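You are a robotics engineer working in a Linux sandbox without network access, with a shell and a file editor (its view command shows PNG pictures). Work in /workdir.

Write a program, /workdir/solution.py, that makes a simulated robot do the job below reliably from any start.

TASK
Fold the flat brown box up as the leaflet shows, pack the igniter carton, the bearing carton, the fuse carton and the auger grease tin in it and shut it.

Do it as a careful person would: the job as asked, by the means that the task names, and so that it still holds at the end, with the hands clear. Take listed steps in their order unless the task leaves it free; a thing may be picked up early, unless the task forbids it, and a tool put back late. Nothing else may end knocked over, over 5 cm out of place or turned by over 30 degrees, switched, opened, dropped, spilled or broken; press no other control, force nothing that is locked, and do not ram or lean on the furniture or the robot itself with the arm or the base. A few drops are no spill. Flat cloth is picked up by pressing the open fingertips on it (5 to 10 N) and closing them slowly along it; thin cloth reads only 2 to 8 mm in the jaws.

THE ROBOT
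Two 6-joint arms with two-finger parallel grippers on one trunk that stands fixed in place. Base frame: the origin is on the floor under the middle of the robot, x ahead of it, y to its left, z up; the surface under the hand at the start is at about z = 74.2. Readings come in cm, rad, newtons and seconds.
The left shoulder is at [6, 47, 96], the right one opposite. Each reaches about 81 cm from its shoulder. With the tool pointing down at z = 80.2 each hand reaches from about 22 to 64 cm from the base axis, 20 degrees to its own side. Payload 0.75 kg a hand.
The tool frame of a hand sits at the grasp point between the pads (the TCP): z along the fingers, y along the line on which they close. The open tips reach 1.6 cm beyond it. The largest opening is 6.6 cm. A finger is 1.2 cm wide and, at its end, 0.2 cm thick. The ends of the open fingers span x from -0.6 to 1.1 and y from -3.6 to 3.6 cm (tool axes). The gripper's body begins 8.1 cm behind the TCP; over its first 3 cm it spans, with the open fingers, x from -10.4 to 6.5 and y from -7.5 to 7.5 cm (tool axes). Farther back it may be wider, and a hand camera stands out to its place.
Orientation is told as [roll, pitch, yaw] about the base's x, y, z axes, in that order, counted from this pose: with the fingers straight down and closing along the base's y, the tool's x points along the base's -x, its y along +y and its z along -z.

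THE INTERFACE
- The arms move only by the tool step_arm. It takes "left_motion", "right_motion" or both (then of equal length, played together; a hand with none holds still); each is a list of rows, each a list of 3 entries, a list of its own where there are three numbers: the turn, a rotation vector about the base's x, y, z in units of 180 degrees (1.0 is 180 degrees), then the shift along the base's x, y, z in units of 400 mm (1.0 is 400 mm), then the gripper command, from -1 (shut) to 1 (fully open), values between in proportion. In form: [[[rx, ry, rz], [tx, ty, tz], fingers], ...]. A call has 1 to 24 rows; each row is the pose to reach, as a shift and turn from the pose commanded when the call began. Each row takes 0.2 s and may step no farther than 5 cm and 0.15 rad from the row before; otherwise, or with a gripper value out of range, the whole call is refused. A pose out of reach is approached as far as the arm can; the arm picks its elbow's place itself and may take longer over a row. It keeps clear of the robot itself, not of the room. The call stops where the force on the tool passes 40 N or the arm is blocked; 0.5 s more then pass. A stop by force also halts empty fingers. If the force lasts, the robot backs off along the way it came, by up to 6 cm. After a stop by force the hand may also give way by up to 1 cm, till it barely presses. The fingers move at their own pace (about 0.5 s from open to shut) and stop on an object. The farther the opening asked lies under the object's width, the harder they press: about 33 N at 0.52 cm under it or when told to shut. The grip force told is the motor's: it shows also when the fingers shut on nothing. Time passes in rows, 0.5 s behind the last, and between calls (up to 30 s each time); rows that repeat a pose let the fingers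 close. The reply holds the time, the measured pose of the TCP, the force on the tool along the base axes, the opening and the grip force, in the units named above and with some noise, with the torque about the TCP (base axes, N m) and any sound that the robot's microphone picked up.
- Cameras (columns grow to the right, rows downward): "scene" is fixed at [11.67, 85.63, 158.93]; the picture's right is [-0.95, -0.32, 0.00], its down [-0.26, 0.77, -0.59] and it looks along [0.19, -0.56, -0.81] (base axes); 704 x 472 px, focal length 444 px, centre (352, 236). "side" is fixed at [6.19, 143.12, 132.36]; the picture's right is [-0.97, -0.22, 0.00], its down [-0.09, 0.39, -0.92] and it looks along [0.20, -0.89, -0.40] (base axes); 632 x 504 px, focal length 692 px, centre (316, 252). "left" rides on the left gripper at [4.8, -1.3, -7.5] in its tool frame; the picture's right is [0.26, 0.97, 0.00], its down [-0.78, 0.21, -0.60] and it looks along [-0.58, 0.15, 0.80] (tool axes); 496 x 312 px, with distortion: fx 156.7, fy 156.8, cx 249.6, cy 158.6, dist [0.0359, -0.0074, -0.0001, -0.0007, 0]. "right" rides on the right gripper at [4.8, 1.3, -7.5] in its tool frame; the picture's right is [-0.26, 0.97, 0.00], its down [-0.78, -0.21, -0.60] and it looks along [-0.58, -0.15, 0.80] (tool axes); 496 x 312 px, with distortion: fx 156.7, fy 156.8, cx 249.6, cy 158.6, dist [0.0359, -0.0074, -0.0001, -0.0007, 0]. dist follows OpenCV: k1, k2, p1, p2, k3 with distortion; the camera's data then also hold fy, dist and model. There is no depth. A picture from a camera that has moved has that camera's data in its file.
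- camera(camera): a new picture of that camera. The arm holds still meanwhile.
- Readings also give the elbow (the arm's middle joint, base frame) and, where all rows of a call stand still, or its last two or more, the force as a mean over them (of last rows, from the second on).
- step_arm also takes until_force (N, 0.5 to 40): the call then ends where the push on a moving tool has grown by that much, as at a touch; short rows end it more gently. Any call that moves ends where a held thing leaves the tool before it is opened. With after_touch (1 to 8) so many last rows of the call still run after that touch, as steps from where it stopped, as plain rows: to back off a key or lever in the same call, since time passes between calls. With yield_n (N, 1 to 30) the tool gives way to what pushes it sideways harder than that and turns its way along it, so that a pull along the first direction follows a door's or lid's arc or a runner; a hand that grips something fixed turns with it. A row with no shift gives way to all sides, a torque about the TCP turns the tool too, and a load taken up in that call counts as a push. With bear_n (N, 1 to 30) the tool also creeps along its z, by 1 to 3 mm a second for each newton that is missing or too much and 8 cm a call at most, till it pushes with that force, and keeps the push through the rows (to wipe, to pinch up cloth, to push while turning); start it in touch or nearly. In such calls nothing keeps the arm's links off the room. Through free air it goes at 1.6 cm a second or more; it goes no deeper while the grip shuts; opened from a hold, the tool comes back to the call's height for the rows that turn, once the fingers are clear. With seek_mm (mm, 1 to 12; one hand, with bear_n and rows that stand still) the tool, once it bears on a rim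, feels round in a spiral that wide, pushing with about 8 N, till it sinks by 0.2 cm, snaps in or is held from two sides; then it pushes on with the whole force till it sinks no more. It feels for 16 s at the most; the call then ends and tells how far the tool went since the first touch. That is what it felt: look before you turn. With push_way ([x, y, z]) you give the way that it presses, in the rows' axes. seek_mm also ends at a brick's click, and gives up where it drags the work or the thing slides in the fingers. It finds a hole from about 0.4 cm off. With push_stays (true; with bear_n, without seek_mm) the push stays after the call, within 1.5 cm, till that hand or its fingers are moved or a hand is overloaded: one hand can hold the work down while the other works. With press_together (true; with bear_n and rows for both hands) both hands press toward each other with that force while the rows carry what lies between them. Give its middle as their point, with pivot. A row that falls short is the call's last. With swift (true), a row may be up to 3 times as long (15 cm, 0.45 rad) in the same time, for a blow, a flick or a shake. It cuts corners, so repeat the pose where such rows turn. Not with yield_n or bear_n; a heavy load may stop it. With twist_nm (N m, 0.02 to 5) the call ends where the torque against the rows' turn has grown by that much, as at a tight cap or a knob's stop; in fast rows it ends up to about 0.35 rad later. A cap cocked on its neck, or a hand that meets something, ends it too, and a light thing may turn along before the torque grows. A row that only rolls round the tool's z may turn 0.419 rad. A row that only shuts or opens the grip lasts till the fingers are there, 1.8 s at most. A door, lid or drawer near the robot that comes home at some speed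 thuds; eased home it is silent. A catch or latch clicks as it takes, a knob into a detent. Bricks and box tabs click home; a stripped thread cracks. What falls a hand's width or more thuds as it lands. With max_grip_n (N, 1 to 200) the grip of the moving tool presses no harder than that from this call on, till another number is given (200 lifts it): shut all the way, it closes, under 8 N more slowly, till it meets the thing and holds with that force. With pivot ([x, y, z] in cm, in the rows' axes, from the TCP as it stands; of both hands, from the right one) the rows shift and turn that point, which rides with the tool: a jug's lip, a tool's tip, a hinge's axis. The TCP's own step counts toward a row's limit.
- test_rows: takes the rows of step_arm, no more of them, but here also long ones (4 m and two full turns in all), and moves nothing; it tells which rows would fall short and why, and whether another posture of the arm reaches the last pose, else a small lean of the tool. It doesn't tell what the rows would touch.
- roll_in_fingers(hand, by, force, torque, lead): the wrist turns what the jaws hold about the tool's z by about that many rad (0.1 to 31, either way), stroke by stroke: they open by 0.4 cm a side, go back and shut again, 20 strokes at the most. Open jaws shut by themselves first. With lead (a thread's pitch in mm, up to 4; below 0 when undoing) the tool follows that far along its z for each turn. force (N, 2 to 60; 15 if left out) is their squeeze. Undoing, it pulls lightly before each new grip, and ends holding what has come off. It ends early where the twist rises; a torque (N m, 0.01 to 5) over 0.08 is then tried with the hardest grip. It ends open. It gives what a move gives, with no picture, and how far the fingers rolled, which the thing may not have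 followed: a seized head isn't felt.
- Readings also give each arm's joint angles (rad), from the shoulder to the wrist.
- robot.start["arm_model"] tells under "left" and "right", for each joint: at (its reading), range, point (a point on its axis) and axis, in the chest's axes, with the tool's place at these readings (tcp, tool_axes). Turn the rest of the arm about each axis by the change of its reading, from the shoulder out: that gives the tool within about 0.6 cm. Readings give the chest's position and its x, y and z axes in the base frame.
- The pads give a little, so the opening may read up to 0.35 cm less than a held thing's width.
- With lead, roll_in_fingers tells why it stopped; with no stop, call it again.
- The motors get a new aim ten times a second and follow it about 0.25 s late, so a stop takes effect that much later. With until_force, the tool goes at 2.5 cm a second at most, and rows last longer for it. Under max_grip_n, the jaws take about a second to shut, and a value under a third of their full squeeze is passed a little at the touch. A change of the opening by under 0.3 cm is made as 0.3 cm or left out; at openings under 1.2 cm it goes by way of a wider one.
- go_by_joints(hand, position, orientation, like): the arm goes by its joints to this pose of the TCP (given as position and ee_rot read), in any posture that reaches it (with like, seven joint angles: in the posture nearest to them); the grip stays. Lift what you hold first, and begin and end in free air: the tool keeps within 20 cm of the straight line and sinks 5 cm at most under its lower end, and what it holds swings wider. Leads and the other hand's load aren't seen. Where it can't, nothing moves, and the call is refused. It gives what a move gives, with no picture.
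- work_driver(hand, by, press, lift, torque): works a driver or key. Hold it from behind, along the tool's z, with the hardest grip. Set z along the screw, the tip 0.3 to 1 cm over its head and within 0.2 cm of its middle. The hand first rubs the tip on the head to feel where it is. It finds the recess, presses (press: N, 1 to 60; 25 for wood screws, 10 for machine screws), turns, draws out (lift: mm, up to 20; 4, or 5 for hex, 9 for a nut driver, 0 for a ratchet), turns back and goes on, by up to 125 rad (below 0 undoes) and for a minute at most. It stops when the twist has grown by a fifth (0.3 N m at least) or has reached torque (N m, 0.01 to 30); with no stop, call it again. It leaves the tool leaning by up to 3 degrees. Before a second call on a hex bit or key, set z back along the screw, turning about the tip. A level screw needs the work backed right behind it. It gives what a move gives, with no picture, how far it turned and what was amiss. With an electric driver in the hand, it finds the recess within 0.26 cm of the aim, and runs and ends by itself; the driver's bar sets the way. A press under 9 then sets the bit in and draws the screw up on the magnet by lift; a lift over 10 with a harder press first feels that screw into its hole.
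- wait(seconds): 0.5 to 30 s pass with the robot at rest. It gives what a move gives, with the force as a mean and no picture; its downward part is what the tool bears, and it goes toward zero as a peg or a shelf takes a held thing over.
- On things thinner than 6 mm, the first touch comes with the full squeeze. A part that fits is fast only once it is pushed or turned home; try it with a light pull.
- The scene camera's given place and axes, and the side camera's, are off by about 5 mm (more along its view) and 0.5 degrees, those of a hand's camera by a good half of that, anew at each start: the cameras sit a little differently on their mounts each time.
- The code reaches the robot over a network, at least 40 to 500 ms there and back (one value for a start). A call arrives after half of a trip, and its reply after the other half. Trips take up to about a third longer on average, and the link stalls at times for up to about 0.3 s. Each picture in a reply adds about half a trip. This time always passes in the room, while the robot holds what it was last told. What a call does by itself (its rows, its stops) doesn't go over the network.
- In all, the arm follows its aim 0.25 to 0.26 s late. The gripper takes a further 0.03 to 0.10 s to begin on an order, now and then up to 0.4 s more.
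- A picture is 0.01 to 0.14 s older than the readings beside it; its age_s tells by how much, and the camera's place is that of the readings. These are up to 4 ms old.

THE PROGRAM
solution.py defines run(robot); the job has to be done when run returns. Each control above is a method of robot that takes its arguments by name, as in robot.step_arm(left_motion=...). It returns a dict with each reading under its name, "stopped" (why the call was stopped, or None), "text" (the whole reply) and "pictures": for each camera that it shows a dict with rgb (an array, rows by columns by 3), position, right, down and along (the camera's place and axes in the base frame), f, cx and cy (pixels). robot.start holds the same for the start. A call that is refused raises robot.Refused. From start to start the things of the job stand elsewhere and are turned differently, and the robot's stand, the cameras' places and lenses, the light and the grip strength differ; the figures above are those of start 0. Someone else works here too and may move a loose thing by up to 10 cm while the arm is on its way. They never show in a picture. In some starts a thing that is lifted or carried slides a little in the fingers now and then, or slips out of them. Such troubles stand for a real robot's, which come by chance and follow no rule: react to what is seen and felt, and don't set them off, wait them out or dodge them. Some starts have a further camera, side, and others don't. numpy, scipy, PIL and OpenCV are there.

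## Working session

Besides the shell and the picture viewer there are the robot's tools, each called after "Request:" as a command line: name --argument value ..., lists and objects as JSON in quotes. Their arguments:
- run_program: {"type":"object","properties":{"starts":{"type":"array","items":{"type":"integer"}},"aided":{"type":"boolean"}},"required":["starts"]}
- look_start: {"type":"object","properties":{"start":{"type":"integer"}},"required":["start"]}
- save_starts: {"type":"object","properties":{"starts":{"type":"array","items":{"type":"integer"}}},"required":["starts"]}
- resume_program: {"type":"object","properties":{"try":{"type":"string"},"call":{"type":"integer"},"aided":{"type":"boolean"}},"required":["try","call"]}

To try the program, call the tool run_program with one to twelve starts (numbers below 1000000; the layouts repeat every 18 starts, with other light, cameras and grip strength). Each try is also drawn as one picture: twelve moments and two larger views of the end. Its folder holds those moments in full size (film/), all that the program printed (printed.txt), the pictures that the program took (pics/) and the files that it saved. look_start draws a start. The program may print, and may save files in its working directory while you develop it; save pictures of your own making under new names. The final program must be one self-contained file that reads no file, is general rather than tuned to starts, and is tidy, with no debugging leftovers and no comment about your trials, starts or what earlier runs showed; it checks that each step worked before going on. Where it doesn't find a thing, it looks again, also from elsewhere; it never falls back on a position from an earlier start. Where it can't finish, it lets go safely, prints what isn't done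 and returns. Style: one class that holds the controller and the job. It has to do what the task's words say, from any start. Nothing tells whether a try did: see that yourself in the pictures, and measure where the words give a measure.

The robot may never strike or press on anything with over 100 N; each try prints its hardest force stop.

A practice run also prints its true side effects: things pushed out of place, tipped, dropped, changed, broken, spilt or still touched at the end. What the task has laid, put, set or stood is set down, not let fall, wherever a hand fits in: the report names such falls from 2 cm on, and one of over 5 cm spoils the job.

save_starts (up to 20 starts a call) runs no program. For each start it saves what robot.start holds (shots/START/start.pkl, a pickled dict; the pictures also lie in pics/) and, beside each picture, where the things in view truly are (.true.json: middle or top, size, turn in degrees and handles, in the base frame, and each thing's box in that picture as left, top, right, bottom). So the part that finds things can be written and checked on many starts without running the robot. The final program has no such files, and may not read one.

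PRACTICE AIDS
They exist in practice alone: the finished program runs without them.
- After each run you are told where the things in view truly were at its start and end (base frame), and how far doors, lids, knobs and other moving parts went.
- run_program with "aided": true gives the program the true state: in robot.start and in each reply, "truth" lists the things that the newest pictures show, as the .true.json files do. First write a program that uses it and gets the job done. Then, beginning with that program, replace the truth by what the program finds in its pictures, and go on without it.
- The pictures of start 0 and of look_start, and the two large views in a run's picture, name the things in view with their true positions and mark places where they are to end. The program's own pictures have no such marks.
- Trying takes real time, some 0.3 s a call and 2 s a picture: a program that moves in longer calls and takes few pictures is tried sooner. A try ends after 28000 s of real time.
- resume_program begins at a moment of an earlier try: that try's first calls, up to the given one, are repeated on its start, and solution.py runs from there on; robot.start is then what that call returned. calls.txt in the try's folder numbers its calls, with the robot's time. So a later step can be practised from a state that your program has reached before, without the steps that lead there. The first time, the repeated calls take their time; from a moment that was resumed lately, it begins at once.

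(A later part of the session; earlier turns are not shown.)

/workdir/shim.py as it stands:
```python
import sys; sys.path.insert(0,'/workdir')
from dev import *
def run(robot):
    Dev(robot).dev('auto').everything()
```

View /workdir/pics/a.png

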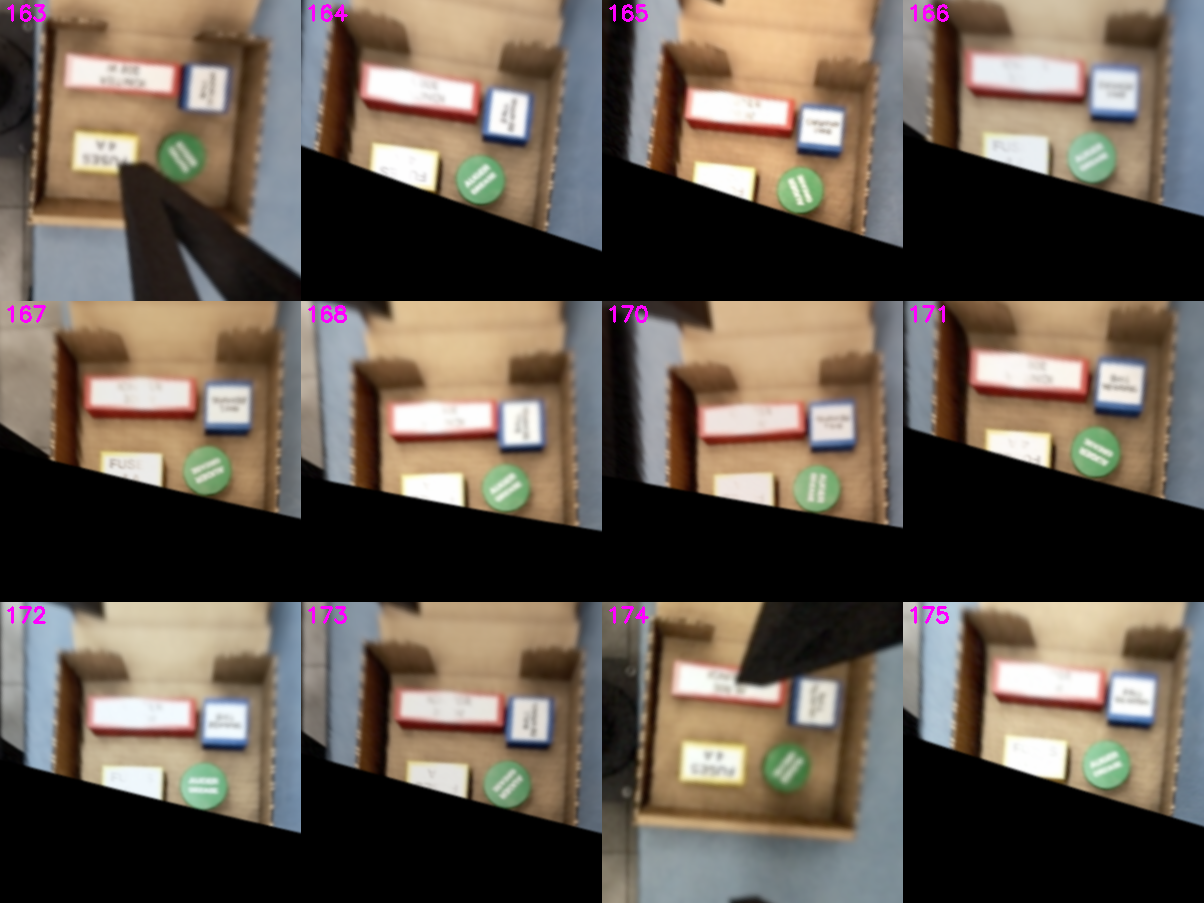

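View /workdir/runs/101_start170/film.png

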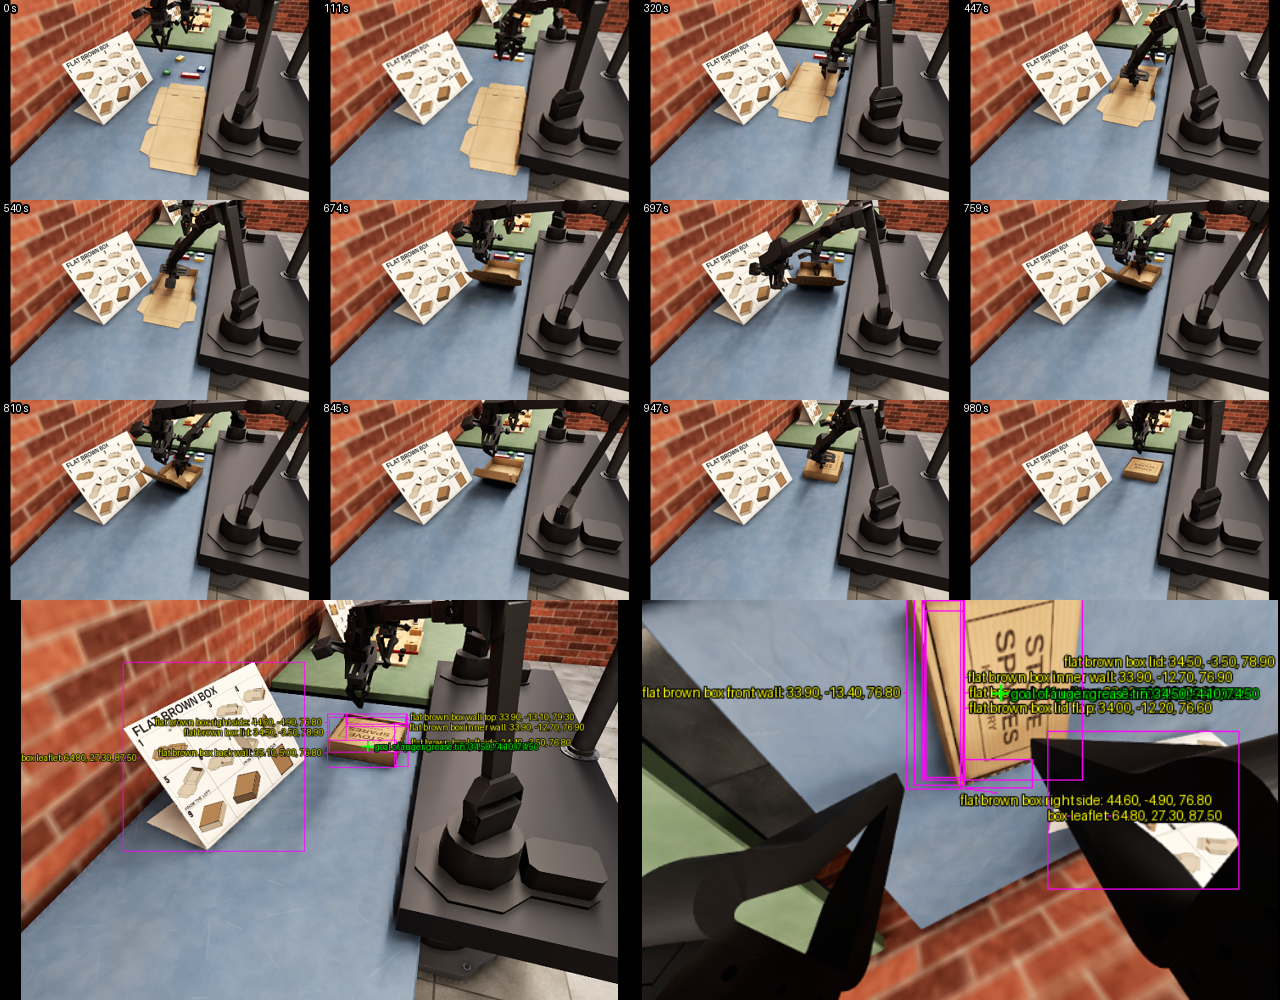

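```bash
cd /workdir; cat src/3_goods.py; tail -8 solution.py
```

```text
class Part:
    # ---------------------------------------------------------------- looking about
    def aloft(self, x, y, height, yaw, lean_y=0, lean_x=0):
        """A waypoint for open fingertips, in the base frame."""
        R = tool(yaw, lean_y, lean_x)
        return pose_way(vec(x, y, TABLE + height) - 1.6 * R[:, 2], R, OPEN)

    def survey(self):
        """Find the blank, the goods and the table's top, and measure the arms' errors."""
        views = []
        for name, picture in self.robot.start['pictures'].items():
            self.balance(name, picture)
            views.append(self.new_view(name, picture))
        tour = (((33, 24, 25, 0, 0, 5), (33, -18, 25, 0, 0, 5)),
                ((37, 30, 23, -90, -10), (38, -32, 23, 90)),
                ((36, 20, 22, 60, -20, 5), (38, -13, 22, 90, 12)),
                ((30, 22, 22, -40, 10, 10), (33, -4, 21, -30, 30, 5)))
        for shift in (0, -4, 4):
            for places in tour:
                self.travel(*(self.aloft(x, y + shift, *rest) for x, y, *rest in places))
                views += self.views(*HANDS)
            if self.find_blank(views):
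                break
            views = self.views()
        else:
            raise RuntimeError('the flat box is not to be seen')
        self.map_table(views)
        for name in GOODS:
            self.goods[name] = self.find_good(views, name, (42, -15), 36)

    def look(self, *hands, tune=False, glance=False):
        """Fit the box's state to new pictures, taken with the named hands high over it; a glance uses fewer cameras."""
        for dx, dy, height in ((0, 0, 22), (4, 4, 26), (-4, -2, 24)):
            x, y = self.box[0] + dx, self.box[1]
            lid_is_up = 15 < self.angle('back') and self.angle('back') + self.angle('lid') < 150
            ways = {'left': self.aloft(min(x, 41), y + 15 + dy, height, 0, -15),
                    'right': self.aloft(min(x - 1, 41), min(y - 12 - dy, -3), height, 0, 20)}
            if lid_is_up:
                ways['left'] = self.aloft(min(x, 41), y + 32 - dy, height + 6, 0, -25)
            if hands:
                self.travel(**{hand: ways[hand] for hand in hands}, height=22 if lid_is_up else 9)
            if self.fit(self.views('scene', *HANDS) if glance else self.views(), tune):
                return
            glance = False
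        raise RuntimeError('the box does not look as it should')

    def calibrate(self):
        """Measure the arms' errors on the flat blank, in postures like those of the work."""
        views = []
        for left, right in (((33, 26, 12, -90, -30), (33, -8, 12, 90, 28)),
                            ((39, 20, 13, 90, -12), (40, -8, 11, 0, 30, 10)),
                            ((33, 30, 14, 0, -25), (32, -1, 13, -90, 10)),
                            ((35, 20, 12, -60, -50), (34, -6, 12, 20, 50)),
                            ((34, 34, 15, 150, 5, 15), (35, -6, 16, 150, 5, 15))):
            self.travel(self.aloft(*left), self.aloft(*right))
            views += self.views(*HANDS)
        self.fit(views, tune=True)

    # ---------------------------------------------------------------- handling the goods
    def footprint(self, name, pose):
        """The outline of a thing that lies at pose."""
        length, width = GOODS[name][:2]
        if name == TIN:
            corners = [vec(*cs(angle)) * length / 2 for angle in range(0, 360, 30)]
        else:
            corners = mirrored([(length / 2, -width / 2), (length / 2, width / 2)])
        return pose[:2] + np.array(corners) @ rot(Z, pose[2])[:2, :2].T

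    def neighbours(self, name):
        """The outlines of the other things."""
        return [self.footprint(other, pose) for other, pose in self.goods.items() if other != name and pose is not None]

    def walls(self):
        """The points on the box's edges that stand up from the table."""
        points = self.shape(self.box)[0]
        return points[points[:, 2] > TABLE + 2]

    def hand_points(self, way, width):
        """Points on the outside of a hand's fingers, rail and cameras."""
        points = [(x * (0.6 + 0.32 * s), y * (width / 2 + out * (0.2 + 0.36 * s)), s)
                  for s in (0, 1, 2, 3, 4, 5, 7) for x in (-1, 0, 1) for y in (-1, 1) for out in (0, 1)]
        points += [(x, y, 9.3) for x in (-3, 3) for y in (-7.5, 0, 7.5)]
        points += [(x, y, s) for x, s in ((6.5, 8.5), (-7, 9.7), (-11.5, 11), (-11.5, 15)) for y in (-2.5, 2.5)]
        return way.p + (np.array(points) * (1, 1, -1) + 1.6 * Z) @ way.R.T

    def has_room(self, way, width, name):
        """Whether a hand there is clear of the robot's stand, the table, the leaflet, the other goods and the box."""
        points = self.hand_points(way, width)
        height = points[:, 2] - TABLE
        in_body = (points - way.p) @ way.R[:, 2] < -6
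        if np.any((points[:, 0] < 19.5) & (height > 3) & (height < 11)) or height[in_body].min() < 3:
            return False
        if np.any(inside(self.leaflet, points) > 0.33 * height - 1):
            return False
        if any(np.any(inside(other, points[height < 2.5]) > -0.35) for other in self.neighbours(name)):
            return False
        walls = self.walls()[:, None]
        near = np.linalg.norm(walls[..., :2] - points[:, :2], axis=2) < 0.6
        return not np.any(near & (walls[..., 2] > points[:, 2] - 0.5))

    def hold_on(self, pose, rise, twist, lean, tilt=0):
        """The hand's pose about a thing that lies at pose, rise over the table."""
        R, (c, s) = rot(Z, pose[2] + twist) @ tool(0, tilt, lean), cs(lean)
        height = rise + 0.55 + 0.6 * abs(s) + 0.8 * c + abs(tilt) / 40
        return pose_way(vec(*pose[:2], TABLE + height) - 0.8 * R[:, 2], R)

    def holds(self, hand, name, pose, rise, slack, leans=LEANS, tilt=0, reach=EASY_REACH):
        """Ways for a hand to hold a thing that lies at pose: twist, lean, tilt and joint angles, the best first."""
        length, width = GOODS[name][:2]
        arm = self.arms[hand]
        for lean in leans:
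            found = []
            for twist in range(0, 360, 20 if name == TIN else 90 if length == width else 180):
                way = self.hold_on(pose, rise, twist, lean, tilt)
                q = self.joints_for(arm, way.p, way.R) if self.stretch(hand, way) <= reach else None
                if q is None or abs(q[5]) > 2.8 or q[4] < 0.3:
                    continue
                if self.has_room(way, min(OPEN, width + slack), name):
                    found.append((abs(q[5]) + 2 * abs(q[3]), twist, lean, tilt, q))
            yield from (hold[1:] for hold in sorted(found, key=lambda hold: hold[0]))

    def takes(self, hand, name):
        """The holds on a thing where it lies; at full stretch or with the jaws aslant only if need be."""
        pose = self.goods[name]
        for slant, reach in ((0, EASY_REACH), (0, FULL_REACH), (12, FULL_REACH), (20, FULL_REACH), (28, EASY_REACH)):
            found = [hold for tilt in dict.fromkeys((slant, -slant))
                     for hold in self.holds(hand, name, pose, self.rise_at(pose), 2, tilt=tilt, reach=reach)]
            if found:
                return found
        return []

    def plan_transfer(self, hand, name, targets, rise):
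        """Holds at the thing and at the first of targets that it can be brought to, or None."""
        takes = self.takes(hand, name)
        leans = list(dict.fromkeys(take[1] for take in takes))
        for target in targets if takes else ():
            for twist, lean, _, q in self.holds(hand, name, target, rise, 0.9, leans):
                take = min((take for take in takes if take[1] == lean), key=lambda take: abs(take[3][5] - q[5]))
                return SimpleNamespace(hand=hand, take=take[:3], slot=self.in_box(target), place=(rise, twist, lean))

    def in_box(self, pose):
        return np.r_[self.axes[:2, :2].T @ (pose[:2] - self.box[:2]), pose[2] - self.box[2]]

    def in_room(self, slot):
        return self.box[:3] + np.r_[self.axes[:2, :2] @ slot[:2], slot[2]]

    def rise_at(self, pose):
        """The height of what a thing rests on: the box's floor or the table."""
        u, v, _ = self.in_box(pose)
        return CARD if abs(u) < 10 and abs(v) < 9 else 0.

    def lost(self):
        return [name for name, pose in self.goods.items() if pose is None]

    def search_goods(self, near=(30, -24)):
        """Look for lost things from one place after another. One that shows no label may have tumbled."""
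        places = ((30, -24, 90, -15), (42, -16, 90, -15), (30, -8, 0, 0, -15), (30, -32, 0, 0, -15),
                  (30, 0, 0, 15, -15), (42, -16, -90, 15), (38, -8, 90, 20), (38, -34, 90, -5))
        for height in (24, 22, 20):
            views = []
            for x, y, *turned in sorted(places, key=lambda place: np.hypot(place[0] - near[0], place[1] - near[1])):
                if not self.lost():
                    return
                self.travel(right=self.aloft(x, y, height, *turned))
                views += self.views('right')
                for name in self.lost():
                    self.goods[name] = self.find_good(views[-1:], name, (42, -12), 38)
            self.upside_down |= {TIN} & set(self.lost())
            for name in self.lost():
                glimpse = self.find_body(views, name, (42, -12), 38)
                if glimpse is not None:
                    self.inspect(name, *glimpse[1:3])
        if self.lost():
            raise RuntimeError(f'the {self.lost()[0]} is not to be seen')

    def inspect(self, name, x, y):
        """Look as straight down as the arm allows on a thing that has tumbled, and pull it if it doesn't lie flat."""
        ways = [pose_way(eye - R @ self.cameras['right'].place, R, OPEN)
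                for eye in np.linspace((max(x, 27), y, TABLE + 27), (30, -24, TABLE + 27), 12)
                for R in (tool(90, -15), tool(0, 0, -15), tool(-90, 15), tool(-120, 15, 10))]
        self.travel(right=next((way for way in ways if self.reaches('right', way)), ways[-1]))
        views = self.views('right')
        body = self.find_body(views, name, (x, y), 12)
        if body is not None and body[4] == GOODS[name][2]:
            self.upside_down.add(name)
        self.goods[name] = self.find_good(views, name, (x, y), 12)
        if self.goods[name] is None and body is not None:
            self.pull_clear(name, body[1:4])

    def room_at(self, name, pose):
        """How far a thing at pose would be from the box's walls, the other things and the table's edge."""
        outline = self.footprint(name, pose)
        points = np.vstack([self.walls()[:, :2]] + [ring(other, 9) for other in self.neighbours(name) + [self.leaflet]])
        return min(-inside(outline, points).max(), inside(self.table, outline).min(), 2)

    def pull_clear(self, name, pose):
        """Draw a thing by its top to free room, at last sideways, which lays it flat if it leans or stands on edge."""
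        along, across = rot(Z, pose[2]).T[:2]

        def worth(path):
            start, side = pose + path[0] * along, path[1] * across
            return self.room_at(name, start + 1.7 * side) + self.room_at(name, start + 3.5 * side) - abs(path[0]) / 4

        def finger(level, slid=0, drawn=0.2):
            return changed(self.hold_on(pose + slid * along + drawn * side * across, level, *hold), grip=0)

        slide, side = max(((slide, side) for slide in range(-6, 7, 2) for side in (1, -1)), key=worth)
        holds = [(hand, hold[:2]) for hand in HANDS[::-1] for hold in self.holds(hand, name, pose, 5, -3)]
        if not holds:
            raise RuntimeError(f'the {name} is out of reach')
        (hand, hold), self.goods[name] = holds[0], None
        self.travel(**{hand: finger(7)})
        for level in np.arange(6, 0.6, -0.4):
            self.move(**{hand: finger(level)}, dwell=0)
            if self.true_pose(self.arms[hand])[0][2] > finger(level).p[2] + 0.7:
                break
        self.move(**{hand: [finger(level, slide), finger(level, slide, 4.2)]}, step=0.5)
        self.move(**{hand: finger(8, slide, 4.2)})
        if hand == 'left':
            self.look('left')

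    def carrying_height(self):
        """How high the fingertips take a load over the other things, and over the box once its walls stand."""
        return 7.8 if self.angle('front') > 83 else 4.5

    def still_there(self, name, view):
        """Look for a thing in a view, and tell whether it lies where it was last seen."""
        before = self.goods[name]
        now = self.goods[name] = self.find_good([view], name, before, 17, self.rise_at(before))
        if now is None:
            return False
        turned = 0 if name == TIN else (now[2] - before[2] + 45) % 90 - 45
        if np.linalg.norm(now[:2] - before[:2]) > 1.2 or abs(turned) > 8:
            return False
        now[2] = before[2] + turned
        return True

    def looks_the_same(self, name, earlier, later):
        """Whether the middle of a thing's top shows the same colours in two views, in light or in shade."""
        pose, patches = self.goods[name], []
        for view, half in ((later, 3.4), (earlier, 2.4)):
            rgb = self.from_above(view, view.rgb, pose, half, self.rise_at(pose) + GOODS[name][2], 0.12)[0]
            rgb = cv2.GaussianBlur(rgb, (0, 0), 1) + 8
            patches.append(rgb / rgb.sum(2, keepdims=True))
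        return cv2.matchTemplate(*patches, cv2.TM_CCOEFF_NORMED).max() > 0.7

    def line_up(self, name, choose):
        """Bring the fingertips just over a thing, looking on the way; gives choose's plan, or None if it is packed."""
        for back in (8.5, 8.5, 12, 6.5, 10):
            self.search_goods()
            if self.angle('front') > 83 and self.is_in_slot(name):
                return None
            plan = choose(name)
            if plan is None:
                break
            take = self.hold_on(self.goods[name], 0, *plan.take)
            over = changed(take, p=take.p - back * take.R[:, 2], grip=OPEN)
            self.travel(**{plan.hand: over}, height=self.carrying_height(), max_grip_n=GOODS_GRIP)
            far, = self.views(plan.hand)
            if self.still_there(name, far):
                take = self.hold_on(self.goods[name], self.rise_at(self.goods[name]), *plan.take)
                self.move(**{plan.hand: self.raised(take, 2.6, min(OPEN, GOODS[name][1] + 2))}, free=[plan.hand])
                near, = self.views(plan.hand)
                if self.looks_the_same(name, far, near) or self.still_there(name, near):
                    return plan
        self.search_goods()
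        self.pull_clear(name, self.goods[name])
        raise RuntimeError(f'the {name} could not be got hold of')

    def transfer(self, name, choose):
        """Pick a thing up and set it down where choose(name) plans to."""
        plan, height = self.line_up(name, choose), self.carrying_height()
        if plan is None:
            return
        hand, pose, width = plan.hand, self.goods[name], GOODS[name][1]
        take = self.hold_on(pose, self.rise_at(pose), *plan.take)

        def place(rise=0., grip=None):
            return self.raised(self.hold_on(self.in_room(plan.slot), *plan.place), rise, grip)

        def held():
            return abs(self.arms[hand].width - width) < 0.6

        self.move(**{hand: take}, step=1.5, free=[hand])
        self.move(**{hand: self.raised(take, 0, 0)}, dwell=7)
        base = np.insert(self.footprint(name, pose), 2, TABLE + self.rise_at(pose), axis=1)
        self.goods[name], self.carrying = None, (base - take.p) @ take.R
        try:
            if not held():
                raise RuntimeError(f'the {name} is not between the fingers')
            if plan.place[0]:
                self.approach(lambda: {hand: place()}, gaps=(5.6, 1.2), height=height)
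            else:
                self.travel(**{hand: place(1.2)}, height=height)
            self.move(**{hand: place(-0.1)}, step=0.5)
        except RuntimeError:
            if held():
                self.travel(**{hand: take}, height=height)
            raise
        finally:
            self.carrying = None
        self.move(**{hand: place(0, min(OPEN, width + 0.9))}, dwell=3)
        self.move(**{hand: place(4)}, step=1.5)
        self.move(**{hand: [place(7), place(9, OPEN)]}, free=[hand])
        self.goods[name] = self.find_good(self.views(hand), name, self.in_room(plan.slot), 12, plan.place[0])

    def in_the_way(self, name, pose):
        """Whether a thing lies where the box will be folded, or where the right hand could hardly fetch it then."""
        far = np.linalg.norm(pose[:2] - self.arms['right'].points[1, :2]) > FULL_REACH + 2
        return far or self.footprint(name, pose)[:, 1].max() > self.free_line

    def free_places(self, name, places):
        """Those of places that are on the table and clear of everything, the roomy ones first."""
        for gap, margin in ((2.4, 0.8), (1.0, 0.8), (1.0, -0.5)):
            for place in places:
                corners = self.footprint(name, place)
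                if (inside(self.table, corners).min() > margin and inside(self.leaflet, corners).max() < -3
                        and all(gap_between(corners, other) > gap for other in self.neighbours(name))):
                    yield place

    def parking_places(self, name):
        """The free places out of the box's way, the handy ones first."""
        yaws = (0, 90) if GOODS[name][0] > GOODS[name][1] else (0,)
        places = [vec(x, y, yaw) for x in range(27, 62) for y in np.arange(-40, -19, 0.5) for yaw in yaws]
        places = [p for p in places if not self.in_the_way(name, p + 0.7 * Y)]
        places.sort(key=lambda p: p[0] - 4 * (name == IGNITER and p[2] == 0) + 0.6 * abs(p[1] + 23))
        return self.free_places(name, places)

    def plan_parking(self, name):
        """Plan to set a thing aside; out of the right hand's reach, the left turns it and brings it nearer."""
        plan = self.plan_transfer('right', name, self.parking_places(name), 0)
        if plan is None and not self.takes('right', name):
            edges = self.shape(self.box)[0][::3]
            places = [vec(x, y, 55) for x in range(28, 46, 2) for y in range(-4, 10, 2)]
            places = sorted((p for p in places if inside(self.footprint(name, p), edges).max() < -0.7), key=sum)
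            plan = self.plan_transfer('left', name, self.free_places(name, places), 0)
        return plan

    def clear_the_table(self):
        """Set aside whatever lies where the box will be folded."""
        for _ in range(10):
            self.attempt('finding the things', self.search_goods)
            names = [name for name in GOODS if self.in_the_way(name, self.goods[name])]
            if not names:
                return
            try:
                self.transfer(min(names, key=lambda name: self.goods[name][1]), self.plan_parking)
            except RuntimeError:
                self.back_off()
            if self.arms['left'].grip and self.here('left').p[2] < TABLE + 16:
                self.travel(left=self.aloft(33, 24, 20, 0))
        raise RuntimeError('the table could not be cleared')

    def is_packed(self, name):
        pose = self.goods[name]
        return pose is not None and np.all(np.abs(self.footprint(name, self.in_box(pose))) < (10.1, 9.1))

    def is_in_slot(self, name):
        if not self.is_packed(name):
            return False
        length, width = GOODS[name][:2]
        du, dv, turned = self.in_box(self.goods[name]) - SLOTS[name]
        return abs(du) < 2 and abs(dv) < 1.7 and (length == width or abs(cs(turned)[1]) < 0.4)

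    def plan_packing(self, name):
        """Plan to put a thing in its slot, or else to where it is easier to get at."""
        slots = [SLOTS[name] + vec(du, dv, 0) for du in (0, -0.5, 0.5, -1, 1) for dv in (0, -0.5, 0.5)]
        return (self.plan_transfer('right', name, map(self.in_room, slots), CARD)
                or self.plan_transfer('left', name, map(self.in_room, slots), CARD) or self.plan_parking(name))

    def pack(self):
        """Put the things in one by one, then look for all of them afresh."""
        def put_in(name):
            if not self.stands_at(PACKING_PLACE):
                self.bring(PACKING_PLACE)
                self.goods = dict.fromkeys(GOODS)
            self.transfer(name, self.plan_packing)

        self.attempt('bringing the box up', lambda: self.bring(PACKING_PLACE), lambda: self.stands_at(PACKING_PLACE))
        for _ in range(3):
            for name in GOODS:
                with suppress(RuntimeError):
                    self.attempt(f'packing the {name}', lambda: put_in(name), lambda: self.is_in_slot(name), 4)
            self.goods = dict.fromkeys(GOODS)
            self.attempt('finding the things', lambda: self.search_goods(self.box[:2]))
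            if all(map(self.is_packed, GOODS)):
                return
        raise RuntimeError('not all the things are in the box')
                    self.back_off()
                print(f"Stopped: {trouble}. Not done: {', '.join(what for what, _ in stages[i:])}.")
                return
        print('The box is folded, packed and shut.')


def run(robot):
    BoxPacker(robot).run()
```

```bash
cd /workdir; cp shim.py solution.py; cmp full.py safe_5.py && echo same
```

```text
same
```

Request:
run_program --starts '[176,177,178,179,180,181,182,183,184,185,186,187]' --aided true

```text
start 176: the program ran to its end; ended at 863 s after 632 calls; force stops 0; side effects: none; picture: runs/102_start176/film.png
truly, at the start (base frame, cm): flat brown box middle [33.8, 18.7, 74.3], turned -8.0 degrees; igniter carton middle [28.4, -12.2, 75.3], turned 179.0 degrees; flat brown box inside top [33.8, 18.9, 74.5], turned -8.0 degrees; bearing carton middle [46.9, -18.8, 75.2], turned 10.0 degrees; fuse carton middle [31.9, -29.4, 75.2], turned 56.0 degrees; auger grease tin middle [42.3, -9.3, 75.3], turned 148.0 degrees; flat brown box inner wall middle [31.3, 1.8, 74.3], turned to 0.0 degrees (shut 90.0, open 0.0); flat brown box wall top middle [31.7, 4.5, 74.3], turned to -0.0 degrees (shut 90.0, open 0.0); flat brown box front wall middle [32.1, 7.2, 74.3], turned to -0.0 degrees (shut 90.0, open 0.0); flat brown box right front ear middle [44.6, 5.3, 74.3], turned to -0.0 degrees (shut 90.0, open 0.0); flat brown box left front ear middle [19.6, 9.0, 74.3], turned to -0.0 degrees (shut 90.0, open 0.0); flat brown box left side middle [21.3, 20.6, 74.3], turned to 0.0 degrees (shut 90.0, open 0.0); flat brown box right side middle [46.3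, 16.9, 74.3], turned to 0.0 degrees (shut 90.0, open 0.0); flat brown box back wall middle [35.5, 30.2, 74.3], turned to -0.0 degrees (shut 90.0, open 0.0); flat brown box left back ear middle [23.1, 32.0, 74.3], turned to 0.0 degrees (shut 90.0, open 0.0); box leaflet middle [60.8, 16.9, 87.5], turned -92.0 degrees
truly, at the end (base frame, cm): flat brown box inside top [33.6, -4.7, 74.5], turned -3.0 degrees; flat brown box wall top middle [33.0, -13.7, 79.3], turned to 83.8 degrees (shut 90.0, open 0.0); flat brown box front wall middle [33.0, -14.0, 76.8], turned to 89.4 degrees (shut 90.0, open 0.0); flat brown box inner wall middle [33.1, -13.3, 76.9], turned to 95.3 degrees (shut 90.0, open 0.0); flat brown box lid flap middle [33.1, -12.8, 76.6], turned to 85.1 degrees (shut 90.0, open 0.0); flat brown box back wall middle [34.1, 4.4, 76.8], turned to 87.6 degrees (shut 90.0, open 0.0); flat brown box lid middle [33.6, -4.1, 78.9], turned to 94.6 degrees (shut 90.0, open 0.0); flat brown box left side middle [23.5, -4.2, 76.8], turned to 91.0 degrees (shut 90.0, open 0.0); flat brown box right side middle [43.7, -5.4, 76.8], turned to 90.0 degrees (shut 90.0, open 0.0); box leaflet middle [60.9, 17.0, 87.5], turned -92.0 degrees
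truly, parts that move: flat brown box inner wall turns from 90 (shut) to 0 (open) degrees: 0 at the start, 0 to 109.9 on the way, 95.3 at the end; flat brown box wall top turns from 90 (shut) to 0 (open) degrees: -0 at the start, -0 to 97.3 on the way, 83.8 at the end; flat brown box front wall turns from 90 (shut) to 0 (open) degrees: -0 at the start, -1.9 to 90 on the way, 89.4 at the end; flat brown box right front ear turns from 90 (shut) to 0 (open) degrees: -0 at the start, -27.9 to 156.6 on the way, 89.6 at the end; flat brown box left front ear turns from 90 (shut) to 0 (open) degrees: -0 at the start, -55.5 to 156.9 on the way, 89.6 at the end; flat brown box left side turns from 90 (shut) to 0 (open) degrees: 0 at the start, 0 to 153.8 on the way, 91 at the end; flat brown box right side turns from 90 (shut) to 0 (open) degrees: 0 at the start, 0 to 146.7 on the way, 90 at the end; flat brown box back wall turns from 90 (shut) to 0 (open) degrees: -0 at the start, -0.5 to 90.5 on the way, 87.6 at the end

start 177: the program ran to its end; ended at 895 s after 657 calls; force stops 0; side effects: none; picture: runs/102_start177/film.png
truly, at the start (base frame, cm): flat brown box middle [30.1, 15.9, 74.3], turned -20.0 degrees; igniter carton middle [30.1, -29.9, 75.3], turned -5.0 degrees; flat brown box inside top [30.2, 16.1, 74.5], turned -20.0 degrees; bearing carton middle [48.4, -15.2, 75.2], turned -91.0 degrees; fuse carton middle [33.4, -21.0, 75.2], turned 32.0 degrees; auger grease tin middle [26.5, -9.1, 75.3], turned 95.0 degrees; flat brown box right side middle [42.0, 11.6, 74.3], turned to 0.0 degrees (shut 90.0, open 0.0); flat brown box right back ear middle [46.0, 22.5, 74.3], turned to 0.0 degrees (shut 90.0, open 0.0); flat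 brown box right front ear middle [37.9, 0.6, 74.3], turned to -0.0 degrees (shut 90.0, open 0.0); flat brown box back wall middle [34.1, 26.8, 74.3], turned to -0.0 degrees (shut 90.0, open 0.0); flat brown box front wall middle [26.1, 5.0, 74.3], turned to -0.0 degrees (shut 90.0, open 0.0); flat brown box wall top middle [25.2, 2.4, 74.3], turned to -0.0 degrees (shut 90.0, open 0.0); flat brown box inner wall middle [24.2, -0.2, 74.3], turned to 0.0 degrees (shut 90.0, open 0.0); flat brown box right lid wing middle [49.0, 33.6, 74.3], turned to 0.0 degrees (shut 90.0, open 0.0); flat brown box left side middle [18.3, 20.3, 74.3], turned to 0.0 degrees (shut 90.0, open 0.0); box leaflet middle [62.5, 31.8, 87.5], turned -96.0 degrees
truly, at the end (base frame, cm): flat brown box middle [33.8, -4.6, 74.3], turned -4.0 degrees; flat brown box inside top [33.8, -4.4, 74.5], turned -4.0 degrees; flat brown box wall top middle [33.1, -13.4, 79.3], turned to 83.2 degrees (shut 90.0, open 0.0); flat brown box front wall middle [33.1, -13.7, 76.8], turned to 89.5 degrees (shut 90.0, open 0.0); flat brown box inner wall middle [33.2, -13.0, 76.9], turned to 95.9 degrees (shut 90.0, open 0.0); flat brown box lid flap middle [33.2, -12.5, 76.6], turned to 85.2 degrees (shut 90.0, open 0.0); flat brown box back wall middle [34.4, 4.7, 76.8], turned to 87.6 degrees (shut 90.0, open 0.0); flat brown box lid middle [33.8, -3.8, 78.9], turned to 94.6 degrees (shut 90.0, open 0.0); flat brown box left side middle [23.7, -3.8, 76.8], turned to 90.2 degrees (shut 90.0, open 0.0); flat brown box right side middle [43.9, -5.3, 76.8], turned to 90.6 degrees (shut 90.0, open 0.0); box leaflet middle [62.5, 31.8, 87.5], turned -96.0 degrees
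truly, parts that move: flat brown box right side turns from 90 (shut) to 0 (open) degrees: 0 at the start, 0 to 146.9 on the way, 90.6 at the end; flat brown box right back ear turns from 90 (shut) to 0 (open) degrees: 0 at the start, -28.7 to 163.4 on the way, 90 at the end; flat brown box right front ear turns from 90 (shut) to 0 (open) degrees: -0 at the start, -28.7 to 156 on the way, 89.6 at the end; flat brown box back wall turns from 90 (shut) to 0 (open) degrees: -0 at the start, -0.3 to 90.5 on the way, 87.6 at the end; flat brown box front wall turns from 90 (shut) to 0 (open) degrees: -0 at the start, -0 to 90 on the way, 89.5 at the end; flat brown box wall top turns from 90 (shut) to 0 (open) degrees: -0 at the start, -0 to 97.4 on the way, 83.2 at the end; flat brown box inner wall turns from 90 (shut) to 0 (open) degrees: 0 at the start, 0 to 109.8 on the way, 95.9 at the end; flat brown box right lid wing turns from 90 (shut) to 0 (open) degrees: 0 at the start, 0 to 172 on the way, 97.1 at the end

start 178: the program ran to its end; ended at 958 s after 615 calls; force stops 0; side effects: none; picture: runs/102_start178/film.png
truly, at the start (base frame, cm): flat brown box middle [31.7, 14.8, 74.3], turned -1.0 degrees; igniter carton middle [33.3, -18.8, 75.3], turned -59.0 degrees; flat brown box inside top [31.7, 15.0, 74.5], turned -1.0 degrees; bearing carton middle [44.0, -25.2, 75.2], turned -164.0 degrees; fuse carton middle [49.9, -14.9, 75.2], turned -30.0 degrees; auger grease tin middle [34.4, -31.3, 75.3], turned -118.0 degrees; flat brown box front wall middle [31.5, 3.2, 74.3], turned to -0.0 degrees (shut 90.0, open 0.0); flat brown box wall top middle [31.4, 0.4, 74.3], turned to -0.0 degrees (shut 90.0, open 0.0); flat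 brown box inner wall middle [31.3, -2.3, 74.3], turned to 0.0 degrees (shut 90.0, open 0.0); flat brown box right front ear middle [44.1, 2.8, 74.3], turned to -0.0 degrees (shut 90.0, open 0.0); flat brown box right side middle [44.3, 14.6, 74.3], turned to 0.0 degrees (shut 90.0, open 0.0); flat brown box left front ear middle [18.9, 3.4, 74.3], turned to -0.0 degrees (shut 90.0, open 0.0); flat brown box left side middle [19.1, 15.1, 74.3], turned to 0.0 degrees (shut 90.0, open 0.0); flat brown box back wall middle [31.9, 26.5, 74.3], turned to -0.0 degrees (shut 90.0, open 0.0); flat brown box right back ear middle [44.5, 26.2, 74.3], turned to 0.0 degrees (shut 90.0, open 0.0); flat brown box left back ear middle [19.3, 26.7, 74.3], turned to 0.0 degrees (shut 90.0, open 0.0)
truly, at the end (base frame, cm): flat brown box inside top [34.4, -3.6, 74.5], turned -3.0 degrees; flat brown box wall top middle [34.0, -12.6, 79.3], turned to 86.3 degrees (shut 90.0, open 0.0); flat brown box front wall middle [33.9, -13.0, 76.8], turned to 89.4 degrees (shut 90.0, open 0.0); flat brown box inner wall middle [34.0, -12.3, 76.9], turned to 92.9 degrees (shut 90.0, open 0.0); flat brown box lid flap middle [34.0, -11.8, 76.6], turned to 85.1 degrees (shut 90.0, open 0.0); flat brown box back wall middle [34.9, 5.5, 76.8], turned to 87.6 degrees (shut 90.0, open 0.0); flat brown box lid middle [34.5, -3.1, 78.9], turned to 94.6 degrees (shut 90.0, open 0.0); flat brown box left lid wing middle [24.9, -2.8, 77.0], turned to 94.8 degrees (shut 90.0, open 0.0); flat brown box left side middle [24.3, -3.2, 76.8], turned to 90.4 degrees (shut 90.0, open 0.0); flat brown box right side middle [44.5, -4.3, 76.8], turned to 90.7 degrees (shut 90.0, open 0.0); box leaflet middle [65.5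, 11.7, 87.5], turned -97.0 degrees
truly, parts that move: flat brown box front wall turns from 90 (shut) to 0 (open) degrees: -0 at the start, -1.3 to 90.5 on the way, 89.4 at the end; flat brown box wall top turns from 90 (shut) to 0 (open) degrees: -0 at the start, -0 to 97.5 on the way, 86.3 at the end; flat brown box inner wall turns from 90 (shut) to 0 (open) degrees: 0 at the start, 0 to 102.3 on the way, 92.9 at the end; flat brown box right front ear turns from 90 (shut) to 0 (open) degrees: -0 at the start, -27.9 to 158.6 on the way, 89.6 at the end; flat brown box right side turns from 90 (shut) to 0 (open) degrees: 0 at the start, 0 to 146.7 on the way, 90.7 at the end; flat brown box left front ear turns from 90 (shut) to 0 (open) degrees: -0 at the start, -40.3 to 157.1 on the way, 89.6 at the end; flat brown box left side turns from 90 (shut) to 0 (open) degrees: 0 at the start, 0 to 149.5 on the way, 90.4 at the end; flat brown box back wall turns from 90 (shut) to 0 (open) degrees: -0 at the start, -0.9 to 90.5 on the way, 87.6 at the end

start 179: the program ran to its end; ended at 1016 s after 731 calls; force stops 1, the hardest at 40 N; side effects: none; picture: runs/102_start179/film.png
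truly, at the start (base frame, cm): flat brown box middle [38.7, 25.0, 74.3], turned 11.0 degrees; igniter carton middle [44.9, -4.6, 75.3], turned -6.0 degrees; flat brown box inside top [38.7, 25.1, 74.5], turned 11.0 degrees; bearing carton middle [25.2, -22.4, 75.2], turned 86.0 degrees; fuse carton middle [36.3, -13.3, 75.2], turned 42.0 degrees; auger grease tin middle [53.4, -12.9, 75.3], turned 173.0 degrees; flat brown box front wall middle [40.9, 13.5, 74.3], turned to -0.0 degrees (shut 90.0, open 0.0); flat brown box wall top middle [41.4, 10.8, 74.3], turned to -0.0 degrees (shut 90.0, open 0.0); flat brown box inner wall middle [42.0, 8.1, 74.3], turned to 0.0 degrees (shut 90.0, open 0.0); flat brown box left front ear middle [28.6, 11.1, 74.3], turned to -0.0 degrees (shut 90.0, open 0.0); flat brown box left side middle [26.3, 22.6, 74.3], turned to 0.0 degrees (shut 90.0, open 0.0); flat brown box right front ear middle [53.3, 15.8, 74.3], turned to -0.0 degrees (shut 90.0, open 0.0); flat brown box right side middle [51.1, 27.3, 74.3], turned to 0.0 degrees (shut 90.0, open 0.0); flat brown box back wall middle [36.5, 36.4, 74.3], turned to -0.0 degrees (shut 90.0, open 0.0); flat brown box left back ear middle [24.2, 34.0, 74.3], turned to 0.0 degrees (shut 90.0, open 0.0); flat brown box right back ear middle [48.9, 38.7, 74.3], turned to 0.0 degrees (shut 90.0, open 0.0)
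truly, at the end (base frame, cm): flat brown box inside top [34.3, -3.7, 74.5], turned -3.0 degrees; flat brown box wall top middle [33.8, -12.7, 79.3], turned to 82.7 degrees (shut 90.0, open 0.0); flat brown box front wall middle [33.8, -13.1, 76.8], turned to 89.5 degrees (shut 90.0, open 0.0); flat brown box inner wall middle [33.9, -12.4, 76.9], turned to 96.4 degrees (shut 90.0, open 0.0); flat brown box lid flap middle [33.9, -11.9, 76.6], turned to 85.1 degrees (shut 90.0, open 0.0); flat brown box back wall middle [34.7, 5.4, 76.8], turned to 87.6 degrees (shut 90.0, open 0.0); flat brown box lid middle [34.3, -3.2, 78.9], turned to 94.6 degrees (shut 90.0, open 0.0); flat brown box right side middle [44.4, -4.4, 76.8], turned to 90.0 degrees (shut 90.0, open 0.0); flat brown box left side middle [24.1, -3.4, 76.8], turned to 90.8 degrees (shut 90.0, open 0.0); box leaflet middle [70.2, 26.1, 87.5], turned -104.0 degrees
truly, parts that move: flat brown box front wall turns from 90 (shut) to 0 (open) degrees: -0 at the start, -0 to 90 on the way, 89.5 at the end; flat brown box wall top turns from 90 (shut) to 0 (open) degrees: -0 at the start, -0 to 97.5 on the way, 82.7 at the end; flat brown box inner wall turns from 90 (shut) to 0 (open) degrees: 0 at the start, 0 to 109.8 on the way, 96.4 at the end; flat brown box left front ear turns from 90 (shut) to 0 (open) degrees: -0 at the start, -62.4 to 156.7 on the way, 89.6 at the end; flat brown box left side turns from 90 (shut) to 0 (open) degrees: 0 at the start, 0 to 155.9 on the way, 90.8 at the end; flat brown box right front ear turns from 90 (shut) to 0 (open) degrees: -0 at the start, -27.2 to 157.9 on the way, 89.6 at the end; flat brown box right side turns from 90 (shut) to 0 (open) degrees: 0 at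 the start, 0 to 145.9 on the way, 90 at the end; flat brown box back wall turns from 90 (shut) to 0 (open) degrees: -0 at the start, -0.9 to 90.5 on the way, 87.6 at the end

start 180: the program ran to its end; ended at 1179 s after 692 calls; force stops 0; side effects: none; picture: runs/102_start180/film.png
truly, at the start (base frame, cm): flat brown box middle [31.2, 32.9, 74.3], turned -3.0 degrees; igniter carton middle [24.9, -4.1, 75.3], turned -105.0 degrees; flat brown box inside top [31.2, 33.0, 74.5], turned -3.0 degrees; bearing carton middle [33.6, -17.2, 75.2], turned 5.0 degrees; fuse carton middle [45.9, 7.2, 75.2], turned 137.0 degrees; auger grease tin middle [47.9, -8.9, 75.3], turned 30.0 degrees; flat brown box right side middle [43.8, 32.2, 74.3], turned to 0.0 degrees (shut 90.0, open 0.0); flat brown box right front ear middle [43.2, 20.5, 74.3], turned to -0.0 degrees (shut 90.0, open 0.0); flat brown box front wall middle [30.7, 21.2, 74.3], turned to -0.0 degrees (shut 90.0, open 0.0); flat brown box wall top middle [30.5, 18.5, 74.3], turned to -0.0 degrees (shut 90.0, open 0.0); flat brown box inner wall middle [30.4, 15.7, 74.3], turned to 0.0 degrees (shut 90.0, open 0.0); box leaflet middle [66.6, 29.3, 87.5], turned -101.0 degrees; flat brown box right back ear middle [44.4, 43.8, 74.3], turned to 0.0 degrees (shut 90.0, open 0.0); flat brown box back wall middle [31.8, 44.5, 74.3], turned to -0.0 degrees (shut 90.0, open 0.0); flat brown box left side middle [18.6, 33.5, 74.3], turned to 0.0 degrees (shut 90.0, open 0.0); flat brown box left front ear middle [18.1, 21.7, 74.3], turned to -0.0 degrees (shut 90.0, open 0.0)
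truly, at the end (base frame, cm): flat brown box inside top [34.6, -3.4, 74.5], turned -3.0 degrees; flat brown box wall top middle [34.1, -12.4, 79.3], turned to 82.5 degrees (shut 90.0, open 0.0); flat brown box front wall middle [34.1, -12.7, 76.8], turned to 89.5 degrees (shut 90.0, open 0.0); flat brown box inner wall middle [34.1, -12.0, 76.9], turned to 96.6 degrees (shut 90.0, open 0.0); flat brown box lid flap middle [34.2, -11.6, 76.6], turned to 85.2 degrees (shut 90.0, open 0.0); flat brown box back wall middle [35.1, 5.7, 76.8], turned to 87.6 degrees (shut 90.0, open 0.0); flat brown box lid middle [34.6, -2.8, 78.9], turned to 94.6 degrees (shut 90.0, open 0.0); flat brown box left side middle [24.5, -3.0, 76.8], turned to 90.7 degrees (shut 90.0, open 0.0); flat brown box right side middle [44.7, -4.1, 76.8], turned to 90.2 degrees (shut 90.0, open 0.0); box leaflet middle [66.6, 29.3, 87.5], turned -101.0 degrees
truly, parts that move: flat brown box right side turns from 90 (shut) to 0 (open) degrees: 0 at the start, 0 to 146.7 on the way, 90.2 at the end; flat brown box right front ear turns from 90 (shut) to 0 (open) degrees: -0 at the start, -27.9 to 157.3 on the way, 89.6 at the end; flat brown box front wall turns from 90 (shut) to 0 (open) degrees: -0 at the start, -0.1 to 90 on the way, 89.5 at the end; flat brown box wall top turns from 90 (shut) to 0 (open) degrees: -0 at the start, -0 to 97.5 on the way, 82.5 at the end; flat brown box inner wall turns from 90 (shut) to 0 (open) degrees: 0 at the start, 0 to 109.8 on the way, 96.6 at the end; flat brown box right back ear turns from 90 (shut) to 0 (open) degrees: 0 at the start, -27.9 to 163.7 on the way, 90 at the end; flat brown box back wall turns from 90 (shut) to 0 (open) degrees: -0 at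 the start, -1.1 to 90.5 on the way, 87.6 at the end; flat brown box left side turns from 90 (shut) to 0 (open) degrees: 0 at the start, 0 to 151.6 on the way, 90.7 at the end

start 181: the program ran to its end; ended at 1012 s after 641 calls; force stops 1, the hardest at 40 N; side effects: none; picture: runs/102_start181/film.png
truly, at the start (base frame, cm): flat brown box middle [43.3, 11.5, 74.3], turned 9.0 degrees; igniter carton middle [39.8, -28.2, 75.3], turned 156.0 degrees; flat brown box inside top [43.2, 11.7, 74.5], turned 9.0 degrees; bearing carton middle [59.5, -22.8, 75.2], turned 118.0 degrees; fuse carton middle [44.1, -19.2, 75.2], turned -176.0 degrees; auger grease tin middle [36.7, -40.7, 75.3], turned -98.0 degrees; flat brown box left side middle [30.8, 9.5, 74.3], turned to 0.0 degrees (shut 90.0, open 0.0); flat brown box left front ear middle [32.8, -2.1, 74.3], turned to -0.0 degrees (shut 90.0, open 0.0); flat brown box front wall middle [45.2, 0.1, 74.3], turned to -0.0 degrees (shut 90.0, open 0.0); flat brown box wall top middle [45.6, -2.7, 74.3], turned to -0.0 degrees (shut 90.0, open 0.0); flat brown box left back ear middle [28.9, 20.9, 74.3], turned to 0.0 degrees (shut 90.0, open 0.0); flat brown box inner wall middle [46.1, -5.4, 74.3], turned to 0.0 degrees (shut 90.0, open 0.0); flat brown box back wall middle [41.3, 23.0, 74.3], turned to -0.0 degrees (shut 90.0, open 0.0); flat brown box right side middle [55.7, 13.6, 74.3], turned to 0.0 degrees (shut 90.0, open 0.0); flat brown box right front ear middle [57.6, 2.0, 74.3], turned to -0.0 degrees (shut 90.0, open 0.0); flat brown box right back ear middle [53.8, 25.0, 74.3], turned to 0.0 degrees (shut 90.0, open 0.0)
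truly, at the end (base frame, cm): flat brown box inside top [33.9, -3.9, 74.5], turned -3.0 degrees; flat brown box wall top middle [33.4, -12.9, 79.3], turned to 81.2 degrees (shut 90.0, open 0.0); flat brown box front wall middle [33.4, -13.2, 76.8], turned to 89.5 degrees (shut 90.0, open 0.0); flat brown box inner wall middle [33.5, -12.5, 76.9], turned to 97.9 degrees (shut 90.0, open 0.0); flat brown box lid flap middle [33.5, -12.0, 76.6], turned to 85.2 degrees (shut 90.0, open 0.0); flat brown box back wall middle [34.4, 5.2, 76.8], turned to 87.6 degrees (shut 90.0, open 0.0); flat brown box lid middle [34.0, -3.3, 78.9], turned to 94.6 degrees (shut 90.0, open 0.0); flat brown box left side middle [23.8, -3.5, 76.8], turned to 90.3 degrees (shut 90.0, open 0.0); flat brown box right side middle [44.0, -4.6, 76.8], turned to 90.3 degrees (shut 90.0, open 0.0); box leaflet middle [76.7, 14.2, 87.5], turned -83.0 degrees
truly, parts that move: flat brown box left side turns from 90 (shut) to 0 (open) degrees: 0 at the start, 0 to 156.5 on the way, 90.3 at the end; flat brown box left front ear turns from 90 (shut) to 0 (open) degrees: -0 at the start, -64.4 to 157.5 on the way, 89.6 at the end; flat brown box front wall turns from 90 (shut) to 0 (open) degrees: -0 at the start, -1.1 to 89.9 on the way, 89.5 at the end; flat brown box wall top turns from 90 (shut) to 0 (open) degrees: -0 at the start, -0 to 97.4 on the way, 81.2 at the end; flat brown box left back ear turns from 90 (shut) to 0 (open) degrees: 0 at the start, -64.4 to 163 on the way, 89.5 at the end; flat brown box inner wall turns from 90 (shut) to 0 (open) degrees: 0 at the start, 0 to 109.3 on the way, 97.9 at the end; flat brown box back wall turns from 90 (shut) to 0 (open) degrees: -0 at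 the start, -0.5 to 90.5 on the way, 87.6 at the end; flat brown box right side turns from 90 (shut) to 0 (open) degrees: 0 at the start, 0 to 149 on the way, 90.3 at the end

start 182: the program ran to its end; ended at 1098 s after 677 calls; force stops 0; side effects: none; picture: runs/102_start182/film.png
truly, at the start (base frame, cm): flat brown box middle [34.2, 27.7, 74.3], turned 4.0 degrees; igniter carton middle [37.6, -15.4, 75.3], turned 122.0 degrees; flat brown box inside top [34.2, 27.9, 74.5], turned 4.0 degrees; bearing carton middle [24.6, -11.0, 75.2], turned -21.0 degrees; fuse carton middle [25.6, 0.9, 75.2], turned 69.0 degrees; auger grease tin middle [44.5, 2.8, 75.3], turned 21.0 degrees; flat brown box right back ear middle [46.1, 40.0, 74.3], turned to 0.0 degrees (shut 90.0, open 0.0); box leaflet middle [60.0, 43.4, 87.5], turned -87.0 degrees; flat brown box back wall middle [33.5, 39.3, 74.3], turned to -0.0 degrees (shut 90.0, open 0.0); flat brown box right side middle [46.8, 28.5, 74.3], turned to 0.0 degrees (shut 90.0, open 0.0); flat brown box right lid wing middle [44.4, 51.4, 74.3], turned to 0.0 degrees (shut 90.0, open 0.0); flat brown box lid middle [32.8, 50.4, 74.3], turned to 0.0 degrees (shut 90.0, open 0.0); flat brown box inner wall middle [35.3, 10.6, 74.3], turned to 0.0 degrees (shut 90.0, open 0.0); flat brown box wall top middle [35.1, 13.3, 74.3], turned to -0.0 degrees (shut 90.0, open 0.0); flat brown box left back ear middle [20.9, 38.5, 74.3], turned to 0.0 degrees (shut 90.0, open 0.0); flat brown box right front ear middle [47.5, 16.7, 74.3], turned to -0.0 degrees (shut 90.0, open 0.0)
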